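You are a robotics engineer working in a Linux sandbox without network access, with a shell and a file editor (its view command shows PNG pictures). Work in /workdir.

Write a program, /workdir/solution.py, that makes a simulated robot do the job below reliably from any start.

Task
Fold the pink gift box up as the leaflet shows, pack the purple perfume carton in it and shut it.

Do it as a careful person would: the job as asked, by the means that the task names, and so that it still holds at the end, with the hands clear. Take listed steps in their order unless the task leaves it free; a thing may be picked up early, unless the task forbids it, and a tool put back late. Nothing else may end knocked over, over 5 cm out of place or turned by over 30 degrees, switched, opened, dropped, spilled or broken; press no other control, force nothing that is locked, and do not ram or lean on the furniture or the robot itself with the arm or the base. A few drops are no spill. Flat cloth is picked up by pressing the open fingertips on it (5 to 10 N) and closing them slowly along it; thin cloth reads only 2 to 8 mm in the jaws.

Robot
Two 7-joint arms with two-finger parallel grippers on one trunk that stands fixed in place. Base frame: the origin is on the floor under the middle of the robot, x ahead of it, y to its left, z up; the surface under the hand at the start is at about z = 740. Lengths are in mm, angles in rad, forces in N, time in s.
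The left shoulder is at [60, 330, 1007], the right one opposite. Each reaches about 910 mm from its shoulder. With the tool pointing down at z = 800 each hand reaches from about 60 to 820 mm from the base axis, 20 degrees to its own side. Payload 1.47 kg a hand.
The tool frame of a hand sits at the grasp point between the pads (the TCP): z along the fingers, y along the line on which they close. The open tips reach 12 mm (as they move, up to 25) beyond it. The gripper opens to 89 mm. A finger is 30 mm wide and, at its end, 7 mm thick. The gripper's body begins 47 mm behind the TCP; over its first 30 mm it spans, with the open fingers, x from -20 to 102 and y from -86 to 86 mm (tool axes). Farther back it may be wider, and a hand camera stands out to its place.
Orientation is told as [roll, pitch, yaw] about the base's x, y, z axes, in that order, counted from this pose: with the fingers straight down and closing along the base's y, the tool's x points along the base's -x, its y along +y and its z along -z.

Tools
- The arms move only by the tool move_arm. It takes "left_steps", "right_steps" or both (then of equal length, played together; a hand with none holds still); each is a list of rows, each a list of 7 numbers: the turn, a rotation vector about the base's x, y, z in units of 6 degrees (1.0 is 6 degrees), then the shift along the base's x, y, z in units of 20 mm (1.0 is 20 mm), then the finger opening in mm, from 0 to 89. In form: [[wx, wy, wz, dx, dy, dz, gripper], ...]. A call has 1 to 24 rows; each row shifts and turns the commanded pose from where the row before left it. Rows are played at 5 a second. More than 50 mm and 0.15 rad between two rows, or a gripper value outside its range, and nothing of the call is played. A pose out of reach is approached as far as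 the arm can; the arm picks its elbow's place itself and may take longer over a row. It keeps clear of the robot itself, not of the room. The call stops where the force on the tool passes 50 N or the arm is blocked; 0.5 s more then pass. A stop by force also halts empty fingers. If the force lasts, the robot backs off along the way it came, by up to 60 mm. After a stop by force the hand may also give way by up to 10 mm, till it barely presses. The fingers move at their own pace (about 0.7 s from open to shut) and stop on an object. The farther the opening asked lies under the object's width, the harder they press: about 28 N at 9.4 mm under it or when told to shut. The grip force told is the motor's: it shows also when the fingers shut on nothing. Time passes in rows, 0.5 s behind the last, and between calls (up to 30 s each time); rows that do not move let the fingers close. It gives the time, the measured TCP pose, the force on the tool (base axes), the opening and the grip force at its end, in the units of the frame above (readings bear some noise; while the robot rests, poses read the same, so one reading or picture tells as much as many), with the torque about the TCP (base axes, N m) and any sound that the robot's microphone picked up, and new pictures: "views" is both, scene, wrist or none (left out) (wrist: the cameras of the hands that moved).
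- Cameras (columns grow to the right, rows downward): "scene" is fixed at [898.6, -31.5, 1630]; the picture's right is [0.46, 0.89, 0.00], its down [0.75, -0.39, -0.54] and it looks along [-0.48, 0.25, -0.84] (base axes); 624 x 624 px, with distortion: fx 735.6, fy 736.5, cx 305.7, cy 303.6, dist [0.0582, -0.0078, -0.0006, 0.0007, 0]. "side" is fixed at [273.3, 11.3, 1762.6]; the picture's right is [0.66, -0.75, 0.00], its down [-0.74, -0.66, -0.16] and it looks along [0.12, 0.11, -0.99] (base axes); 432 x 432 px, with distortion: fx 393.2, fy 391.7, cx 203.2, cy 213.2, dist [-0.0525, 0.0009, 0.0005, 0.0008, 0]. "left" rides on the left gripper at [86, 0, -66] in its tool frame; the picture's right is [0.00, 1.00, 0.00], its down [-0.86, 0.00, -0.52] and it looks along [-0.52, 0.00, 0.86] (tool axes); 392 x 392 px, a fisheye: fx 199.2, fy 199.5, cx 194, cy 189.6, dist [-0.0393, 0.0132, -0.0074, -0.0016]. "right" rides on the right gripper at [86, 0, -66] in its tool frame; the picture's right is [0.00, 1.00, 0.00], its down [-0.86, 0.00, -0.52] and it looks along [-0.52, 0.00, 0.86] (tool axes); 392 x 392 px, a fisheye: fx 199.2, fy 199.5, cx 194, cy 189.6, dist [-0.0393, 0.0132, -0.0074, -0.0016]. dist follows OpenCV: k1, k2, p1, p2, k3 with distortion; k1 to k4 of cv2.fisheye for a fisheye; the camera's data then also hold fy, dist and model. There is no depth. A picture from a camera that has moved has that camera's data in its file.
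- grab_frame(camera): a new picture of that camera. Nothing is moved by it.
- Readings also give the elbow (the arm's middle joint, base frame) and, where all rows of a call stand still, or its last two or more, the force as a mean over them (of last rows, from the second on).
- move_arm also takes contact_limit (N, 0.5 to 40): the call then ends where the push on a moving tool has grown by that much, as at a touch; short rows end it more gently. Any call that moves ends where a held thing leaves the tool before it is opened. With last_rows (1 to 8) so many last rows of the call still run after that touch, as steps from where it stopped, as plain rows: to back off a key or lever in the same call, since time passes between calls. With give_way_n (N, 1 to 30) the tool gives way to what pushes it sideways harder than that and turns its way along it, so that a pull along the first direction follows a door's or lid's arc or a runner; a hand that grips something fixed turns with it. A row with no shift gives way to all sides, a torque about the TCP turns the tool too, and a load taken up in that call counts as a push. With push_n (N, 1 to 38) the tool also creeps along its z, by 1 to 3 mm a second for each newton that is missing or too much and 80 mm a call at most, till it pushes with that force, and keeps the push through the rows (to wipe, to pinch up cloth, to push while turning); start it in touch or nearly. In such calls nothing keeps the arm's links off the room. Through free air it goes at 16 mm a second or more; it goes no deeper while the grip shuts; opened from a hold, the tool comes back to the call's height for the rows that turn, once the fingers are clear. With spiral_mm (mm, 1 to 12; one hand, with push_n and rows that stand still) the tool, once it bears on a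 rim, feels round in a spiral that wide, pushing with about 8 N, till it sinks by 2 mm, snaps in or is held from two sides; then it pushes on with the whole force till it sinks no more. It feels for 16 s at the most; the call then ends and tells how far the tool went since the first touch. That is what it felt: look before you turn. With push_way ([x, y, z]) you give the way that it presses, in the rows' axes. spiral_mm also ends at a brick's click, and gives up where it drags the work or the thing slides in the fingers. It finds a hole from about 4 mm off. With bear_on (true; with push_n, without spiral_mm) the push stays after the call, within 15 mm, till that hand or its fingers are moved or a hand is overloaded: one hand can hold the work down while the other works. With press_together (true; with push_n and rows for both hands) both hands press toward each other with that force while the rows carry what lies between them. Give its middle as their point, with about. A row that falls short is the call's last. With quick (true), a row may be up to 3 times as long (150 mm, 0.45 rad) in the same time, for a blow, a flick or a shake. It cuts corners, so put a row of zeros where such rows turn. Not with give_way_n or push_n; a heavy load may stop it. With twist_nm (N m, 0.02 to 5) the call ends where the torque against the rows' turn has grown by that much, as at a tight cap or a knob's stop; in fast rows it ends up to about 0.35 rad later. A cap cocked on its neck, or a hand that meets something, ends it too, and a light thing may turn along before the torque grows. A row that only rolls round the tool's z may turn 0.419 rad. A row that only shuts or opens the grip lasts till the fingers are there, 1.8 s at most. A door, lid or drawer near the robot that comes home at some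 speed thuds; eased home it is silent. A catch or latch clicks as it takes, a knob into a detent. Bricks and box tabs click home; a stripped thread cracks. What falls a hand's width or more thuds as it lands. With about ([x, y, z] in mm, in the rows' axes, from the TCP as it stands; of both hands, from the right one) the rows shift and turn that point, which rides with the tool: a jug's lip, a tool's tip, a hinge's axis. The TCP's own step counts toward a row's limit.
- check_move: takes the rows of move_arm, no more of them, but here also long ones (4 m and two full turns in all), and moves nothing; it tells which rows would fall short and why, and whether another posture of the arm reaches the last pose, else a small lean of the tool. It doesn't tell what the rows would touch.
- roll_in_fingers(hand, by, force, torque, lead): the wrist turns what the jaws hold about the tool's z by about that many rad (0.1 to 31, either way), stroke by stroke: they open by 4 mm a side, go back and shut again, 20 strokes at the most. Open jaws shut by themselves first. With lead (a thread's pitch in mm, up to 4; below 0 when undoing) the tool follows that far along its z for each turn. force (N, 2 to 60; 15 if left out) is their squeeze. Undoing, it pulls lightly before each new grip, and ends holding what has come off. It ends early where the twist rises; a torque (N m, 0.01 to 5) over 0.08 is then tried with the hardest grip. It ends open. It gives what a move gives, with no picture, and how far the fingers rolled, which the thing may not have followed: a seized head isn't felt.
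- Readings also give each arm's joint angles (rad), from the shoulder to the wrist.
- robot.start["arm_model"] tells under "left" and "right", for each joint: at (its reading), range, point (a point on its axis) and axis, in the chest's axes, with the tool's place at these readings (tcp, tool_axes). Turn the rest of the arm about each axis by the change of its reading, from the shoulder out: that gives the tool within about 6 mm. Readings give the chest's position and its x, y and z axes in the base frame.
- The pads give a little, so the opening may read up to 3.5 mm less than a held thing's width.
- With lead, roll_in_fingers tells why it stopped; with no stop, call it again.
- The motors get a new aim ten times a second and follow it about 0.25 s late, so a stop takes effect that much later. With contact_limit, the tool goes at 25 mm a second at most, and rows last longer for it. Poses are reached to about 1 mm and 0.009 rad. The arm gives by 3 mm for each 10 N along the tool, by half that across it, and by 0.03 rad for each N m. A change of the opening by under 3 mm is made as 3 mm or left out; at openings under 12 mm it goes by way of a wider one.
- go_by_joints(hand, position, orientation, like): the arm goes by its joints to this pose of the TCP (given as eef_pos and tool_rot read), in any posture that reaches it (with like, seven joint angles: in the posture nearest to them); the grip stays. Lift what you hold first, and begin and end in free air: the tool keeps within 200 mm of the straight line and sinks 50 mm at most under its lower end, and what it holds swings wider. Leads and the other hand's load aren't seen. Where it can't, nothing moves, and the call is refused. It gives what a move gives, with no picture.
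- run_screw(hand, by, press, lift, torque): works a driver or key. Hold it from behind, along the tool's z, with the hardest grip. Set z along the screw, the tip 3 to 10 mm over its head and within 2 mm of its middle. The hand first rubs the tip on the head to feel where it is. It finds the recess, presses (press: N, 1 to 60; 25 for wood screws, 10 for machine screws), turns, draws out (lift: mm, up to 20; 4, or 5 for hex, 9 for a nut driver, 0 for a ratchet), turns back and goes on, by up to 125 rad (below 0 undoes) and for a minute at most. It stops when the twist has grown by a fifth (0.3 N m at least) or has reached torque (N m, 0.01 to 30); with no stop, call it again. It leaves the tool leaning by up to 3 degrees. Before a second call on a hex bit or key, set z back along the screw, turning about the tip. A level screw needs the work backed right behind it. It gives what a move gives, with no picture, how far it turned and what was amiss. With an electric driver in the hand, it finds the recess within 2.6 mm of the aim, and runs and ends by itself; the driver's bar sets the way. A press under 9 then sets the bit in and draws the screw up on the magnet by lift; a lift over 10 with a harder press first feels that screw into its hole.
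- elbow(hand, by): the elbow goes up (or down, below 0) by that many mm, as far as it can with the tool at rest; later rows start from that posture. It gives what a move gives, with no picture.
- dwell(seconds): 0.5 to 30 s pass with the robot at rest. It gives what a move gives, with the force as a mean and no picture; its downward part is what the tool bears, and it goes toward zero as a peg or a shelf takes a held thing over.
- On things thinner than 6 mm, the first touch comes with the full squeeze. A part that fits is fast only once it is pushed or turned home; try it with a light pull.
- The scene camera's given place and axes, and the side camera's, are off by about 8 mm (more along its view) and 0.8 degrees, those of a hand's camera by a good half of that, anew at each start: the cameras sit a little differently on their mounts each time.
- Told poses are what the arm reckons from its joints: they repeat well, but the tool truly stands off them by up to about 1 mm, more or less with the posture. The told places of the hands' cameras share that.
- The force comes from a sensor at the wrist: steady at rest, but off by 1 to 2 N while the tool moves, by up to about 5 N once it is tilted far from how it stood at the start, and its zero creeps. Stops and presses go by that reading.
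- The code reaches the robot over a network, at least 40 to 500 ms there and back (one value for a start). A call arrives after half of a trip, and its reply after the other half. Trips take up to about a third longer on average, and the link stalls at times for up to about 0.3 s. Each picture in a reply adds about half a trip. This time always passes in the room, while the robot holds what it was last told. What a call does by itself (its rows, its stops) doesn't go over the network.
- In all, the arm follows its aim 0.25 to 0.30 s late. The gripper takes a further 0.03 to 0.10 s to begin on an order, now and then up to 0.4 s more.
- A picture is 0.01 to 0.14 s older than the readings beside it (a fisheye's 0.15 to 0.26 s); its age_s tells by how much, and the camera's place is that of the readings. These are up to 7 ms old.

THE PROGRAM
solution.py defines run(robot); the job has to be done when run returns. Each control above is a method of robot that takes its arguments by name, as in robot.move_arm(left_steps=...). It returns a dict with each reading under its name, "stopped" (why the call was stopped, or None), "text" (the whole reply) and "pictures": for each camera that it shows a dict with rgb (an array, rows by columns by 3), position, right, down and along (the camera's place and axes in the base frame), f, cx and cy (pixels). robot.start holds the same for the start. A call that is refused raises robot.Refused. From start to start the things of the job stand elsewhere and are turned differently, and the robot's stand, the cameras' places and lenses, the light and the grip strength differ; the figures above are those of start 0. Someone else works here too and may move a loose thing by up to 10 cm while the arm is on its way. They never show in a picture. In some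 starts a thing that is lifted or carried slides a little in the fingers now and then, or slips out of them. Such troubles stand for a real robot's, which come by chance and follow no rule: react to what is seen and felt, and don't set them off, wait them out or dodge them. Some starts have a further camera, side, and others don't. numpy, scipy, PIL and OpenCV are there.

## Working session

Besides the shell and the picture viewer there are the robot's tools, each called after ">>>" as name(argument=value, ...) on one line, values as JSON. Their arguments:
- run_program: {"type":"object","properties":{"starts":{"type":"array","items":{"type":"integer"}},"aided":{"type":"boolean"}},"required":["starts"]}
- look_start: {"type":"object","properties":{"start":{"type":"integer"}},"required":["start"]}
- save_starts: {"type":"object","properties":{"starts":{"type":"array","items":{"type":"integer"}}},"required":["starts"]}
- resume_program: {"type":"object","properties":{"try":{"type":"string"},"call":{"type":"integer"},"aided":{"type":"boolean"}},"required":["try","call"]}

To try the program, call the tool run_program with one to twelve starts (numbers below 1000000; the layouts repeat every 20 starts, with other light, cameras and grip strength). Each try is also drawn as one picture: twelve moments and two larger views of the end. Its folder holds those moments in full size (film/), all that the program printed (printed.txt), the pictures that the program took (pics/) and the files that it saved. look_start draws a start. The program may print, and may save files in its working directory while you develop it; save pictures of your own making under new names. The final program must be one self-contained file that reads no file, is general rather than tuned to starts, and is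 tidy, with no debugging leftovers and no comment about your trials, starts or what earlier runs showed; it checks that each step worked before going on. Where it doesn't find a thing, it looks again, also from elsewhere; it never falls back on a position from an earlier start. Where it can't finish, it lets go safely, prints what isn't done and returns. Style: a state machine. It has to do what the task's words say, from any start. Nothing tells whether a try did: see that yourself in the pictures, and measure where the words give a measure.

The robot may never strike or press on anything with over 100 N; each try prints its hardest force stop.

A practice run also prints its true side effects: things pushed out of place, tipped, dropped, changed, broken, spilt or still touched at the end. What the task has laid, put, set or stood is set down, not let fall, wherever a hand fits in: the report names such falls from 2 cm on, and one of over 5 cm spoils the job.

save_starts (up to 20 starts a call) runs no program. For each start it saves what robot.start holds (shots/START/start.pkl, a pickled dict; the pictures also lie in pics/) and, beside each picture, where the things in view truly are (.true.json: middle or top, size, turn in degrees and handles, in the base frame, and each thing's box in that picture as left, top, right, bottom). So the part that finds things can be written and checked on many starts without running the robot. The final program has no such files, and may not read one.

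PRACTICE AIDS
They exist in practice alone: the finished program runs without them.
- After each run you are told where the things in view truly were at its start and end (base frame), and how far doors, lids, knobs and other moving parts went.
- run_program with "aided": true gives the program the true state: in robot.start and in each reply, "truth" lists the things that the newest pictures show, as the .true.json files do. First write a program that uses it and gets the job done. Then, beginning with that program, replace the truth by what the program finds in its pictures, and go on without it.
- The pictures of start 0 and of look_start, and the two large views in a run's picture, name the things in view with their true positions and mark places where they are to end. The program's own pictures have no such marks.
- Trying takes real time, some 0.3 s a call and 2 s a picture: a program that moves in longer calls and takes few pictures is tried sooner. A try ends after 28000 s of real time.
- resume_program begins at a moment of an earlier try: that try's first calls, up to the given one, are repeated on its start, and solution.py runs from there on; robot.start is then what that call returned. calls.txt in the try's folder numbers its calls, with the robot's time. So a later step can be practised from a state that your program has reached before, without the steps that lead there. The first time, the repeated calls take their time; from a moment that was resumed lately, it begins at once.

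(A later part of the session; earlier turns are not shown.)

```bash
cd /workdir && ls dev && wc -l dev/s_*.py && cat dev/s_head.py
```

```text
build
cam.py
dry.py
e1.py
e10.py
e11.py
e12.py
e2.py
e3.py
e4.py
e5.py
e6.py
e7.py
e8.py
e9.py
geo.py
lg
lib.py
m.py
mk.sh
mont.py
n.py
o.py
p.py
r1.py
r2.py
r3.py
r4.py
r5.py
r6.py
r7.py
s_dev.py
s_eyes0.py
s_head.py
s_job.py
t_el.py
t_ik.py
t_sw.py
t_tuck.py
t_wing.py
tv.py
x_cal.py
  109 dev/s_dev.py
    5 dev/s_eyes0.py
  321 dev/s_head.py
  832 dev/s_job.py
 1267 total
"""Folds the pink gift box as its leaflet shows, packs the purple perfume carton in it and shuts it.

Lengths are in mm, angles in degrees and forces in N. Most places are given in the box's frame: its origin
lies on the table under the middle of the base, x runs along the box to its right, y toward the lid, z up.
"""
import re
from collections import Counter, namedtuple

import cv2
import numpy as np
from scipy.spatial.transform import Rotation

TABLE = 740.0
HANDS = ("left", "right")
SIDE = {"left": -1, "right": 1}
OTHER = {"left": "right", "right": "left"}
X, Y, Z = np.eye(3)
TOOL_AT_ZERO = np.diag([-1.0, 1.0, -1.0])

CARD = 3.0                      # thickness of the card
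HINGE = CARD / 2                # height of the creases in the flat blank
HALF_LENGTH, HALF_WIDTH = 93.2, 54.0
WALL, LID = 53.1, 104.6         # from crease to crease
CARTON = (120.0, 52.0, 36.0)
GRIP, GRIP_HEIGHT = 48.0, 18.0  # opening that holds the carton gently, and the fingertips' height on it

Pose = namedtuple("Pose", "position axes opening")


class Setback(Exception):
    """A step did not work; the hands are freed, and the robot looks at what is left to do."""


# ---------------------------------------------------------------------------------------------- geometry

def vec(*values):
    return np.array(values, float)


def unit(v):
    return np.asarray(v, float) / np.linalg.norm(v)


def sin(degrees):
    return np.sin(np.radians(degrees))


def cos(degrees):
    return np.cos(np.radians(degrees))


def turn(axis, degrees):
    return cv2.Rodrigues(unit(axis) * np.radians(degrees))[0]


def rotvec(a, b):
    """The rotation vector that takes the axes a to the axes b."""
    return Rotation.from_matrix(b @ a.T).as_rotvec()


def nearest(angle, to, period=360):
    """The angle, changed by whole periods so that it lies nearest to another."""
    return to + (angle - to + period / 2) % period - period / 2


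def steps(start, end, count):
    """Even steps from start (left out) to end."""
    return np.linspace(start, end, count + 1)[1:]


def tool_axes(along, camera):
    """Axes of a tool whose fingers point along one direction, with its camera toward another."""
    z = unit(along)
    x = unit(np.asarray(camera, float) - z * np.dot(camera, z))
    return np.column_stack([x, np.cross(z, x), z])


def lean(x=0.0, y=0.0):
    """Where the fingers point when the wrist leans toward +x and +y by these angles."""
    return unit([-np.tan(np.radians(x)), -np.tan(np.radians(y)), -1.0])


def finger_reach(opening):
    """How far the fingertips stand beyond the TCP; the fingers swing on links 55 mm long."""
    return np.sqrt(55.0 ** 2 - (opening / 2 - 9.0) ** 2) - 29.9


# A finger's back: its distance from the pad, at so far from the tip along the tool.
FINGER_BACK = ((4.5, 0.0), (10.5, -7.0), (41.0, -65.0))
SHUT_TIP = np.array([(x, s * y, z) for x in (-15, 15) for s in (-1, 1) for y, z in FINGER_BACK[:2]])


class Place:
    """A frame on the table top."""

    def __init__(self, x, y, yaw, lift=0.0):
        self.x, self.y, self.yaw = x, y, yaw
        self.origin = vec(x, y, TABLE + lift)
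        self.axes = turn(Z, yaw)

    def world(self, points):
        return self.origin + np.asarray(points, float) @ self.axes.T

    def local(self, points):
        return (np.asarray(points, float) - self.origin) @ self.axes

    def near(self, other, mm, degrees):
        return (np.hypot(self.x - other.x, self.y - other.y) <= mm
                and abs(nearest(self.yaw - other.yaw, 0)) <= degrees)

    def pose(self, tip, along, camera, opening=0.0, offset=(0, 0, 0), floor=1.5):
        """The pose with the middle of the fingertips (or the tool point offset from it) at tip.

        It is raised where a finger would come nearer to the table than floor.
        """
        axes = self.axes @ tool_axes(along, camera)
        middle = self.world(tip) - axes @ vec(*offset)
        corners = np.array([(x, s * (opening / 2 + y), z) for x in (-15, 15) for s in (-1, 1) for y, z in FINGER_BACK])
        lowest = middle[2] + (corners @ axes[2]).min() - TABLE
        middle = middle + Z * max(0.0, floor - lowest)
        return Pose(middle - axes[:, 2] * finger_reach(opening), axes, float(round(opening)))

    def touch(self, point, normal, along, camera, gap=0.0):
        """The pose in which the shut fingers stand gap off the plane through point, on its normal's side."""
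        depth = (SHUT_TIP @ tool_axes(along, camera).T @ normal).min()
        return self.pose(vec(*point) + normal * (gap - depth), along, camera)


# ---------------------------------------------------------------------------------------------- motion

class Arm:
    """Kinematics of one arm: tells what it can reach, and which way round its wrist has to turn."""

    def __init__(self, model, chest):
        self.zero = vec(*model["at"])
        self.low, self.high = np.array(model["range"], float).T
        self.points = np.array(model["point"]) + chest
        self.shafts = np.array([unit(axis) for axis in model["axis"]])
        self.tcp = vec(*model["tcp"]) + chest
        u, _, vt = np.linalg.svd(np.array(model["tool_axes"]).T)
        self.tool = u @ vt
        self.shoulder = self.points[0]

    def forward(self, joints):
        """The tool's position and axes, and each joint's point and axis."""
        rotation, shift, points, shafts = np.eye(3), np.zeros(3), [], []
        turns = Rotation.from_rotvec(self.shafts * (joints - self.zero)[:, None]).as_matrix()
        for point, shaft, step in zip(self.points, self.shafts, turns):
            points.append(rotation @ point + shift)
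            shafts.append(rotation @ shaft)
            shift = shift + rotation @ (point - step @ point)
            rotation = rotation @ step
        return rotation @ self.tcp + shift, rotation @ self.tool, np.array(points), np.array(shafts)

    def solve(self, position, axes, joints, rounds=60, pull=0.3):
        """Joint angles for a pose, found from the given ones with the elbow drawn up, and the error left."""
        for i in range(rounds):
            at, now, points, shafts = self.forward(joints)
            error = np.r_[(position - at) / 300, rotvec(now, axes)]
            jacobian = np.vstack([np.cross(shafts, at - points).T / 300, shafts.T])
            change = jacobian.T @ np.linalg.solve(jacobian @ jacobian.T + 1e-3 * np.eye(6), error)
            if i < rounds - 8:
                wish = np.r_[np.cross(shafts[:3], points[3] - points[:3])[:, 2] / 150, 0, 0, 0, 0]
                wish += 3 * (np.clip(joints, self.low + 0.4, self.high - 0.4) - joints)
                wish -= vec(0, 0, 0.15, 0, 0.05, 0, 0) * joints
                change += (np.eye(7) - np.linalg.pinv(jacobian) @ jacobian) @ wish * pull
            joints = np.clip(joints + change * 0.4 / max(0.4, np.abs(change).max()), self.low + 0.03, self.high - 0.03)
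        return joints, np.linalg.norm(error)

    def posture(self, position, axes):
        """The best joint angles for a pose, and the error left."""
        toward = position - self.shoulder
        swing = np.arctan2(toward[1], toward[0]) * self.shafts[0][2]
        found = [self.solve(position, axes, vec(swing, 0, 0, 1.4, 0, 1.4, roll)) for roll in (-2, 0, 2)]
        return min(found, key=lambda f: f[1] * 1000 - self.forward(f[0])[2][3][2] / 100 + abs(f[0][6]) * 0.1)

    def reaches(self, pose, spare=15.0):
        outward = unit((pose.position - self.shoulder) * vec(1, 1, 0))
        return all(self.posture(pose.position + outward * s * spare, pose.axes)[1] < 0.01 for s in (1, -1))


class Rig:
    """Both arms: keeps their readings and their commanded poses, and turns ways into rows."""

    def __init__(self, robot):
        self.robot = robot
        start = robot.start
        self.arms = {hand: Arm(start["arm_model"][hand], vec(*start["chest position"])) for hand in HANDS}
        self.clicks = 0
        self.read(start)
        self.aim = {hand: Pose(self.position[hand], self.axes[hand], float(np.clip(round(self.width[hand]), 0, 89)))
                    for hand in HANDS}

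    def read(self, reply):
        def each(name):
            return {hand: np.array(reply[f"{hand}_{name}"], float) for hand in HANDS}

        self.position, self.force, self.joints = each("eef_pos"), each("ft_force"), each("joint angles")
        self.elbow = each("elbow")
        self.width = {hand: float(width) for hand, width in each("grip_width").items()}
        self.axes = {hand: Rotation.from_euler("xyz", angles).as_matrix() @ TOOL_AT_ZERO
                     for hand, angles in each("tool_rot").items()}
        self.clicks += sum(line.count("click") for line in reply["text"].splitlines() if line.startswith("heard"))

    def tip(self, hand):
        return self.position[hand] + self.axes[hand][:, 2] * finger_reach(self.width[hand])

    def shifted(self, hand, shift=(0, 0, 0), opening=None):
        aim = self.aim[hand]
        return Pose(aim.position + vec(*shift), aim.axes, aim.opening if opening is None else float(opening))

    def take_stand(self, hand):
        """From here on, count the commanded pose as being where the hand is."""
        self.aim[hand] = Pose(self.position[hand], self.axes[hand], self.aim[hand].opening)

    def divide(self, hand, way, mm, rad):
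        """The way from the commanded pose, in steps of at most so many mm and rad."""
        poses, last = [], self.aim[hand]
        for pose in way:
            shift, spin = pose.position - last.position, rotvec(last.axes, pose.axes)
            count = max(1, int(np.ceil(max(np.linalg.norm(shift) / mm, np.linalg.norm(spin) / rad))))
            poses += [Pose(last.position + shift * t, cv2.Rodrigues(spin * t)[0] @ last.axes, pose.opening)
                      for t in steps(0, 1, count)]
            last = pose
        return poses

    def send(self, hand, poses, **options):
        """One call of move_arm; returns why it was stopped."""
        rows, last = [], self.aim[hand]
        for pose in poses:
            spin, shift = rotvec(last.axes, pose.axes) / np.radians(6), (pose.position - last.position) / 20
            rows.append([float(value) for value in (*spin, *shift, pose.opening)])
            last = pose
        try:
            reply = self.robot.move_arm(**{f"{hand}_steps": rows}, **options)
        except self.robot.Refused as refusal:
            raise Setback(f"a move of the {hand} arm was refused: {refusal}")
        self.aim[hand] = last
        self.read(reply)
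        if reply["stopped"]:
            self.take_stand(hand)
        return reply["stopped"]

    def move(self, hand, way, mm=45.0, rad=0.14, settle=0, loaded=False, carrying=False, **options):
        """Plays a pose or a list of poses; returns whether contact_limit ended it.

        A loaded hand stands off its commanded pose, so its error is left as it is. Card that leaves a loose
        grip stops a call too; that only matters while something is carried.
        """
        poses = self.divide(hand, [way] if isinstance(way, Pose) else way, mm, rad)
        poses += poses[-1:] * settle
        while poses:
            stop = self.send(hand, poses[:24], **options)
            if not stop:
                poses = poses[24:]
            elif "held thing left" in stop and not carrying:
                row = re.search(r"row (\d+)", stop)
                rest = poses[int(row.group(1)) if row else 1:] or poses[-1:]
                poses = self.divide(hand, rest, max(mm, 20.0), rad)
            elif "contact_limit" in options and "as was asked" in stop:
                return True
            else:
                raise Setback(f"the {hand} arm was {stop}")
        if "push_n" in options:
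            self.take_stand(hand)
        elif not loaded:
            self.arrive(hand)
        return False

    def arrive(self, hand):
        """Waits for a hand that lags behind its commanded pose."""
        for _ in range(5):
            was = self.position[hand]
            if np.linalg.norm(was - self.aim[hand].position) < 2.5:
                break
            self.send(hand, [self.aim[hand]])
            if np.linalg.norm(self.position[hand] - was) < 0.5:
                break
        self.take_stand(hand)

    def travel(self, hand, pose):
        """A straight way through free air, on which the wrist turns the way round that its joints allow."""
        arm, start, joints = self.arms[hand], self.aim[hand], self.joints[hand]
        if (np.linalg.norm(pose.position - start.position) < 8 and pose.opening == start.opening
                and np.linalg.norm(rotvec(start.axes, pose.axes)) < 0.05):
            return
        goal = arm.posture(pose.position, pose.axes)[0]
        direct, error = joints, 0.0
        for step in self.divide(hand, [pose], 100.0, 0.3):
            direct, left = arm.solve(step.position, step.axes, direct, rounds=12, pull=0.1)
            error = max(error, left)
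        way = [pose]
        if error > 0.01 or np.abs(direct - goal).max() > 0.6:
            parts = steps(0, 1, 1 + int(np.abs(goal - joints).max() / 0.27))[:-1]
            way = [Pose(start.position + (pose.position - start.position) * t,
                        arm.forward(joints + (goal - joints) * t)[1], pose.opening) for t in parts] + way
        self.move(hand, way, mm=80.0, rad=0.3, quick=True)
        if np.linalg.norm(self.position[hand] - pose.position) > 3:
            self.move(hand, pose)

    def raise_elbow(self, hand):
        """Undoes the elbow's drift to the side, where walls may stand."""
        arm = self.arms[hand]
        best = arm.solve(self.position[hand], self.axes[hand], self.joints[hand])[0]
        gain = arm.forward(best)[2][3][2] - arm.forward(self.joints[hand])[2][3][2]
        if gain > 12:
            try:
                self.read(self.robot.elbow(hand=hand, by=float(gain)))
            except self.robot.Refused:
                return
            self.take_stand(hand)

    def push(self, hand, force, way, rows=8, drift=(0, 0, 0), **options):
        """Builds up a push along a way, while the hand drifts so far."""
        poses = [self.shifted(hand, vec(*drift) * t) for t in steps(0, 1, rows)]
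        self.move(hand, poses, push_n=force, push_way=[float(v) for v in unit(way)], **options)

    def press_down(self, hand, force, slant=0.33, **options):
        """Pushes down. The arm gives away from its shoulder, which a slant toward it makes up for."""
        inward = unit((self.arms[hand].shoulder - self.position[hand]) * vec(1, 1, 0))
        self.push(hand, force, slant * inward - Z, **options)
```

```bash
cd /workdir && cat dev/s_job.py | head -420
```

```text
# ---------------------------------------------------------------------------------------------- poses at the box

def rest_pose(box, hand):
    """Clear of the box, with all of it in the hand camera's view."""
    stand = Place(np.clip(box.x, 450, 520), np.clip(box.y, 20, 230), -90)
    return stand.pose((SIDE[hand] * 220, -60, 200), -Z, -Y)


def pad_pose(box, point, outward, camera, opening=42, tilt=8):
    """Open fingers that lean outward, with the tip of the outer one's pad at point."""
    along = -Z * cos(tilt) - outward * sin(tilt)
    outer = np.sign(tool_axes(along, camera)[:, 1] @ outward)
    return box.pose(point, along, camera, opening, offset=(0, outer * opening / 2, 0), floor=-1.5)


def under_tuck(box, x, z):
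    return box.pose((x, 228, z), lean(x=-50), -Y)


def behind_tuck(box, angle):
    """The left fingers behind the tuck flap, when back wall, lid and flap stand at this angle."""
    y, z = 172 * vec(cos(angle), sin(angle)) + 17 * vec(sin(angle), -cos(angle))
    return box.pose((-62, HALF_WIDTH + y, HINGE + z), lean(x=-50), -Y)


def lid_corner(box, angle, opening=0, back=0):
    """The left fingers round the lid's far corner, when back wall and lid stand at this angle."""
    up = vec(0, cos(angle), sin(angle))
    along = X * cos(40) - up * sin(40)
    tip = vec(-62, HALF_WIDTH, HINGE) + up * 146 - along * back
    return box.pose(tip, along, -X * sin(40) - up * cos(40), opening)


def on_back_wall(box, angle, gap=0):
    normal = vec(0, sin(angle), -cos(angle))
    point = vec(30, 51 + 48 * cos(angle), HINGE + 48 * sin(angle))
    return box.touch(point, normal, lean(5, 12), X, CARD / 2 + gap)


def on_front_wall(box, angle):
    """The right fingers on the outside of the front wall; only what lies within the wall's height touches it."""
    tilt, radius = np.interp(angle, (30, 70), (52, 40)), np.interp(angle, (30, 70), (33, 42))
    up, inward = vec(-cos(angle), sin(angle)), vec(sin(angle), cos(angle))
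    back = np.linspace(0, 40, 81)
    across = np.interp(back, (0, 7), (4.5, 10.5))
    outline = np.vstack([np.outer(-back, (sin(tilt), -cos(tilt))) + np.outer(s * across, (cos(tilt), sin(tilt)))
                         for s in (-1, 1)])
    depth = (outline[outline @ up + radius <= WALL] @ inward).max()
    y, z = up * radius - inward * (CARD / 2 + depth)
    return box.pose((40, y - HALF_WIDTH, HINGE + z), lean(y=-tilt), X)


def on_ear(box, s, end, angle, gap=0, shift=(0, 0, 0)):
    """Shut fingers on the outside of an ear: s is its side, end is -1 at the front wall and 1 at the back."""
    up, inward = vec(0, end * cos(88), sin(88)), vec(0, -end * sin(88), cos(88))
    outward, normal = X * s * cos(angle) + inward * sin(angle), X * s * sin(angle) - inward * cos(angle)
    if end < 0:
        along = lean(s * np.interp(angle, (-60, -20, 30, 90), (25, 42, 42, 35)),
                     np.interp(angle, (-60, 0, 60, 150), (-14, -8, -6, 2)))
    else:
        along = lean(s * np.interp(angle, (-60, -20, 30, 80, 130), (38, 45, 50, 50, 35)),
                     np.interp(angle, (-60, 0, 50, 90, 150), (20, 10, 0, -10, -17)))
    point = vec(s * 90, end * HALF_WIDTH, HINGE) + up * 16 + outward * 33 + vec(*shift)
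    return box.touch(point, normal, along, -Y, CARD / 2 + gap)


def scoop_pose(box, s, x, z, slope, opening):
    """Fingers that point inward and down by slope, with the lower one's tip at (x, z) on side s."""
    along, normal = vec(-s * cos(slope), 0, -sin(slope)), vec(-s * sin(slope), 0, cos(slope))
    tip = vec(s * x, -18, z) + normal * opening / 2 - along * 3.9
    return box.pose(tip, along * cos(15) + Y * sin(15), Y, opening)


def round_inner_wall(box, s, wall, slope, opening=8, radius=24, below=4):
    """Fingers loosely round an inner wall that stands at slope, while its outer wall stands at wall."""
    x = HALF_LENGTH + 59 * cos(wall) + radius * cos(slope) + below * sin(slope)
    z = HINGE + 59 * sin(wall) + radius * sin(slope) - below * cos(slope)
    return scoop_pose(box, s, x, z, slope, opening)


def fork_pose(box, s, x, z, opening=0, tilt=0):
    """Fingers astride a side wall, with the inner one's pad at (x, z) on side s."""
    tip = vec(s * x, 0, z) + vec(s * cos(tilt), 0, -sin(tilt)) * opening / 2
    return box.pose(tip, lean(x=s * tilt), -Y, opening)


def on_wing(box, s, angle, lid, gap=0, shift=(0, 0, 0)):
    """Shut fingers on the outside of a lid wing; lid counts from upright toward shut."""
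    up, inward = vec(0, -sin(lid), cos(lid)), vec(0, -cos(lid), -sin(lid))
    outward, normal = X * s * cos(angle) + inward * sin(angle), X * s * sin(angle) - inward * cos(angle)
    along = lean(s * np.interp(angle, (90, 180), (60, 52)), np.interp(angle, (0, 60, 120, 180), (20, 0, -28, -42)))
    point = vec(s * 82, HALF_WIDTH, HINGE + WALL) + up * 48 + outward * 31 + vec(*shift)
    return box.touch(point, normal, along, X * s, CARD / 2 + gap)


def on_lid(lid, short_of_edge, off=CARD / 2):
    """(y, z) of a point on the outside of the lid."""
    radius = LID - short_of_edge
    return vec(HALF_WIDTH - radius * sin(lid) + off * cos(lid), HINGE + WALL + radius * cos(lid) + off * sin(lid))


def on_tuck(lid, tuck, radius, off=CARD / 2):
    """(y, z) of a point on the outside of the tuck flap."""
    angle = lid + tuck
    return on_lid(lid, 0, 0) + radius * vec(-sin(angle), cos(angle)) + off * vec(cos(angle), sin(angle))


def round_tuck(box, lid, tuck, opening=0, radius=12):
    angle = lid + tuck
    return box.pose((-25, *on_tuck(lid, tuck, radius, 0)), vec(0, sin(angle), -cos(angle)), -X, opening)


def rear_finger(box, point, pitch, opening):
    """The left hand over the lid, with the tip of its rear finger at point (y, z)."""
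    middle = point - opening / 2 * vec(cos(pitch), sin(pitch))
    along = vec(0, sin(pitch), -cos(pitch)) * cos(6) + X * sin(6)
    return box.pose((15, *middle), along, -X, opening, offset=(15, 0, 0))


def astride_edge(box, lid, tuck, further):
    """The rear finger on the lid and the front one on the tuck flap, both set further back by so much."""
    rear = on_lid(lid, 38)
    span = rear - on_tuck(lid, tuck, 27)
    return rear_finger(box, rear + vec(further, 0), np.degrees(np.arctan2(span[1], span[0])), np.linalg.norm(span))


def behind_back_wall(box, shift=(0, 0, 0)):
    return box.touch(vec(18, 53.5, 40) + vec(*shift), Y, lean(45, 10), Y)


def over_carton(place, height, opening):
    """The fingers on either long side of a carton at this place."""
    return place.pose((0, 0, height), -Z, X, opening)


# Where and how a finger holds the base down: spot, the fingers' direction, the camera's side, force.
Hold = namedtuple("Hold", "spot along camera force")
HOLD_BACK_WALL = Hold((25, 76), lean(-20, 20), X, 32)
HOLD_BASE = Hold((10, -5), lean(30, -35), X, 25)
HOLD_FROM_LEFT = Hold((-26, 24), lean(-25, -6), -Y, 24)


def hold_pose(box, hold, height, shift=(0, 0, 0)):
    return box.pose(vec(*hold.spot, 0) + vec(*shift), hold.along, hold.camera, floor=height)


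# ---------------------------------------------------------------------------------------------- the job

class Job:
    """The state machine. Each state first checks its own goal against what was last seen.

    If the goal is met, it names the next state. If not, it acts and names none: the hands then go to rest,
    look at the box, and the same state is entered again.
    """

    TRIES = 4

    def __init__(self, robot):
        self.rig = Rig(robot)
        self.eyes = Eyes(robot, self.rig)
        self.box = self.work = self.carton = None
        self.folds = dict.fromkeys(FLAPS, 0.0)
        self.unsure = set()
        self.locked = set()
        self.calibrated = False
        self.states = {
            "find the things": self.find_things,
            "clear the carton away": self.clear_carton,
            "turn the blank": self.turn_blank,
            "crease the back wall": self.crease_back,
            "raise the lid": self.raise_lid,
            "move to the work place": self.move_blank,
            "fold the back wall": self.fold_back_wall,
            "fold the front wall": self.fold_front_wall,
            "fold the right ears": lambda: self.fold_ears("right", "fold the left ears"),
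            "fold the left ears": lambda: self.fold_ears("left", "fold the left side"),
            "fold the left side": lambda: self.fold_side("left", "fold the right side"),
            "fold the right side": lambda: self.fold_side("right", "fold the right wing"),
            "fold the right wing": lambda: self.fold_wing("right", "fold the left wing"),
            "fold the left wing": lambda: self.fold_wing("left", "fold the tuck flap"),
            "fold the tuck flap": self.fold_tuck,
            "pack the carton": self.pack_carton,
            "shut the lid": self.shut_lid,
        }

    def run(self, state="find the things"):
        tries = Counter()
        while state != "done":
            try:
                following = self.states[state]()
            except Setback as setback:
                print(f"{state}: {setback}")
                self.free_hands()
                following = None
            if following:
                state = following
                continue
            tries[state] += 1
            if tries[state] > self.TRIES or not self.take_stock():
                left = list(self.states)
                print("Not done: " + ", ".join(left[left.index(state):]) + ".")
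                return
        print("Done: the box is folded up, packed and shut.")

    # ------------------------------------------------------------------------------------------ looking

    def expect(self, folds):
        """Notes flaps that are about to be moved, with the angles at which they should come to rest."""
        self.folds.update(folds)
        self.unsure.update(folds)

    def look(self):
        """Brings the box's place and folds up to date from both hand cameras, from where they are."""
        seen = self.eyes.fit_box([self.eyes.view(hand) for hand in HANDS], self.box, self.folds, self.unsure)
        if seen is None:
            raise Setback("the box is not to be made out")
        self.box, self.folds = seen
        self.unsure = set()

    def confirm(self):
        """Looks whether the box is still where the hand that has just taken hold of it took it to be."""
        planned = self.box
        self.look()
        if not self.box.near(planned, 9, 6):
            raise Setback("the box has moved")

    def take_stock(self):
        """Rests both hands and looks at the box, if need be from elsewhere; returns whether it was seen."""
        if self.box is None:
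            return True
        for shift in ((0, 0, 0), (-40, 40, 60), (30, -50, 60)):
            try:
                for hand in HANDS:
                    self.rest(hand, shift)
                self.look()
                return True
            except Setback as setback:
                print(f"looking at the box: {setback}")
                self.free_hands()
        return False

    def seek_carton(self):
        """Finds the carton from where the hands are, or else from above the table's right half."""
        self.carton = self.eyes.find_carton([self.eyes.view(hand) for hand in HANDS])
        for x, y in ((470, -170), (400, -260), (540, -80)):
            if self.carton is not None:
                return
            self.rig.travel("right", Place(x, y, 120).pose((0, 0, 230), -Z, X, 70))
            self.carton = self.eyes.find_carton([self.eyes.view("right")])
        if self.carton is None:
            raise Setback("the carton is not to be seen")

    # ------------------------------------------------------------------------------------------ hands

    def by(self, hand, shift, opening=None):
        """The commanded pose, shifted along the box's axes."""
        return self.rig.shifted(hand, self.box.axes @ vec(*shift), opening)

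    def rest(self, hand, shift=(0, 0, 0)):
        pose = rest_pose(self.box, hand)
        self.rig.travel(hand, pose._replace(position=pose.position + vec(*shift)))
        self.rig.raise_elbow(hand)

    def withdraw(self, hand, up=12, back=130):
        """Lifts the fingers off and draws them back along their own direction."""
        rig = self.rig
        rig.move(hand, [rig.shifted(hand, Z * up), rig.shifted(hand, Z * up - rig.aim[hand].axes[:, 2] * back)])

    def free_hands(self):
        """Lets go of everything and lifts the hands clear, after a step that went wrong."""
        rig = self.rig
        for hand in sorted(HANDS, key=lambda hand: -rig.tip(hand)[2]):
            try:
                if rig.width[hand] > 1.5:
                    rig.move(hand, rig.shifted(hand, opening=min(89, round(rig.width[hand]) + 28)), settle=3)
                if rig.tip(hand)[2] < TABLE + 180:
                    self.withdraw(hand, back=90)
                    rig.move(hand, rig.shifted(hand, Z * max(0.0, TABLE + 170 - rig.tip(hand)[2])))
            except Setback as setback:
                print(f"freeing the {hand} hand: {setback}")

    def hold(self, hand, hold):
        """Sets a finger on the card and keeps pressing on it, then checks where the box is."""
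        rig, box = self.rig, self.box
        rig.travel(hand, hold_pose(box, hold, 0, -hold.along * 130))
        rig.move(hand, hold_pose(box, hold, 0, -hold.along * 45 + Z * 25))
        way = [hold_pose(box, hold, 30), hold_pose(box, hold, CARD + 3)]
        if rig.move(hand, way, mm=10, contact_limit=12) and rig.tip(hand)[2] > TABLE + 22:
            raise Setback("the finger met something above the base")
        rig.press_down(hand, hold.force, bear_on=True)
        self.confirm()

    def pinch(self, hand, pose):
        self.rig.move(hand, pose, settle=4)
        if not 1.8 < self.rig.width[hand] < 5.5:
            raise Setback(f"the {hand} fingers hold {self.rig.width[hand]:.1f} mm instead of one layer of card")

    def pinch_lid(self):
        angle = self.folds["back"]
        self.rig.travel("left", lid_corner(self.box, angle, 60, back=70))
        self.rig.move("left", lid_corner(self.box, angle, 60, back=4), mm=20, settle=1)
        self.pinch("left", lid_corner(self.box, angle))
        return angle

    def swing_lid(self, start, end, **options):
        count = 1 + int(abs(end - start) / 6)
        self.rig.move("left", [lid_corner(self.box, angle) for angle in steps(start, end, count)], settle=1, **options)

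    def release_lid(self, angle):
        self.rig.move("left", lid_corner(self.box, angle, 50, back=2), settle=3)
        self.rig.move("left", lid_corner(self.box, angle, 50, back=75))

    def clamp(self, hand):
        """Holds the box by its front wall, then checks where it is."""
        s = SIDE[hand]
        along = lean(x=s * 15)

        def pose(back, opening):
            return self.box.pose(vec(s * 28, -HALF_WIDTH, 32) - along * back, along, X * s, opening)

        self.rig.travel(hand, pose(110, 30))
        self.rig.move(hand, pose(40, 30))
        if self.rig.move(hand, pose(0, 30), mm=10, contact_limit=8):
            raise Setback("the fingers met something above the front wall")
        self.pinch(hand, pose(0, 0))
        self.confirm()

    def unclamp(self, hand):
        self.rig.move(hand, self.rig.shifted(hand, opening=30), settle=2)
        self.withdraw(hand, up=0, back=110)

    def peel(self, hand, edge, outward, camera, radius, first_push, strokes):
        """Lifts a flat edge by friction: a pad presses against it and follows its arc. Returns the angle reached."""
        rig, box = self.rig, self.box

        def pose(height):
            return pad_pose(box, vec(*edge, height) + outward * 7, outward, camera)

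        def spoke(angle):
            return box.axes @ (outward * cos(angle) + Z * sin(angle))

        rig.travel(hand, pose(70))
        rig.move(hand, pose(8), settle=2)
        free = rig.force[hand]
        rig.move(hand, pose(-0.3), mm=4, settle=2, loaded=True)
        rig.push(hand, first_push, -spoke(0), rows=16)
        reached = 0
        for angle, rows, force in strokes:
            way = [rig.shifted(hand, radius * (spoke(a) - spoke(reached))) for a in steps(reached, angle, rows)]
            rig.move(hand, way, push_n=force, push_way=[float(v) for v in -spoke((reached + angle) / 2)])
            if np.linalg.norm(rig.force[hand] - free) < 2:
                break
            reached = angle
        return reached

    def pick_carton(self):
        """Takes the carton by its long sides and lifts it just off the table; returns the place it had."""
        rig = self.rig

        def grasp_place():
            return Place(self.carton.x, self.carton.y, nearest(self.carton.yaw, 60, 180))

        for _ in range(3):
            place = grasp_place()
            rig.travel("right", over_carton(place, 130, 78))
            self.seek_carton()
            if grasp_place().near(place, 25, 25) and np.linalg.norm(rig.tip("right")[:2] - place.origin[:2]) < 10:
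                break
        else:
            raise Setback("the carton is not where it was seen")
        place = grasp_place()
        rig.move("right", over_carton(place, 48, 78), mm=25)
        if rig.move("right", over_carton(place, GRIP_HEIGHT, 78), mm=10, contact_limit=6):
            raise Setback("the fingers came down on the carton")
        closing = over_carton(place, GRIP_HEIGHT, 50)
        rig.move("right", closing._replace(opening=60.0))
        rig.move("right", closing._replace(opening=GRIP), settle=3)
        if abs(rig.width["right"] - CARTON[1]) > 2.5:
            raise Setback(f"the fingers hold {rig.width['right']:.0f} mm instead of the carton")
        self.carry_carton([over_carton(place, GRIP_HEIGHT + 10, GRIP)], mm=5)
        return place

    def carry_carton(self, way, mm=25):
        """Carries the carton along a way. If the arm is stopped with it, it is set down there."""
        try:
            self.rig.move("right", way, mm=mm, settle=1, carrying=True)
        except Setback:
            if self.rig.width["right"] > GRIP + 1.5:
                self.set_carton_down()
            raise
        if self.rig.width["right"] < GRIP + 1.5:
            raise Setback("the carton has slipped out")

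    def set_carton_down(self):
        rig = self.rig
        drop = rig.tip("right")[2] - TABLE - GRIP_HEIGHT + 4
        rig.move("right", rig.shifted("right", -Z * drop), mm=3, contact_limit=4)
        rig.move("right", rig.shifted("right", opening=60), settle=2)

    # ------------------------------------------------------------------------------------------ states

    def find_things(self):
        """Finds the blank, then learns from several views of it how the hand cameras really sit."""
        rig, eyes = self.rig, self.eyes
        if self.calibrated:
            self.seek_carton()
            return "clear the carton away"
        self.box = eyes.find_blank([eyes.view(camera) for camera in ("scene", *HANDS)])
        if self.box is None:
            for hand in HANDS:
                rig.travel(hand, rest_pose(Place(450, 100, -90), hand))
                rig.move(hand, rig.shifted(hand, np.random.uniform(0, 70, 3)))
            raise Setback("the blank is not to be seen")
        self.work = self.work or Place(np.clip(self.box.x + 40, 450, 500), 140, -90)
        views, middle = [], self.box.world((0, 50, 0))
        for hand in HANDS:
            s, shoulder = SIDE[hand], rig.arms[hand].shoulder
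            out = (middle - shoulder) * vec(1, 1, 0)
```

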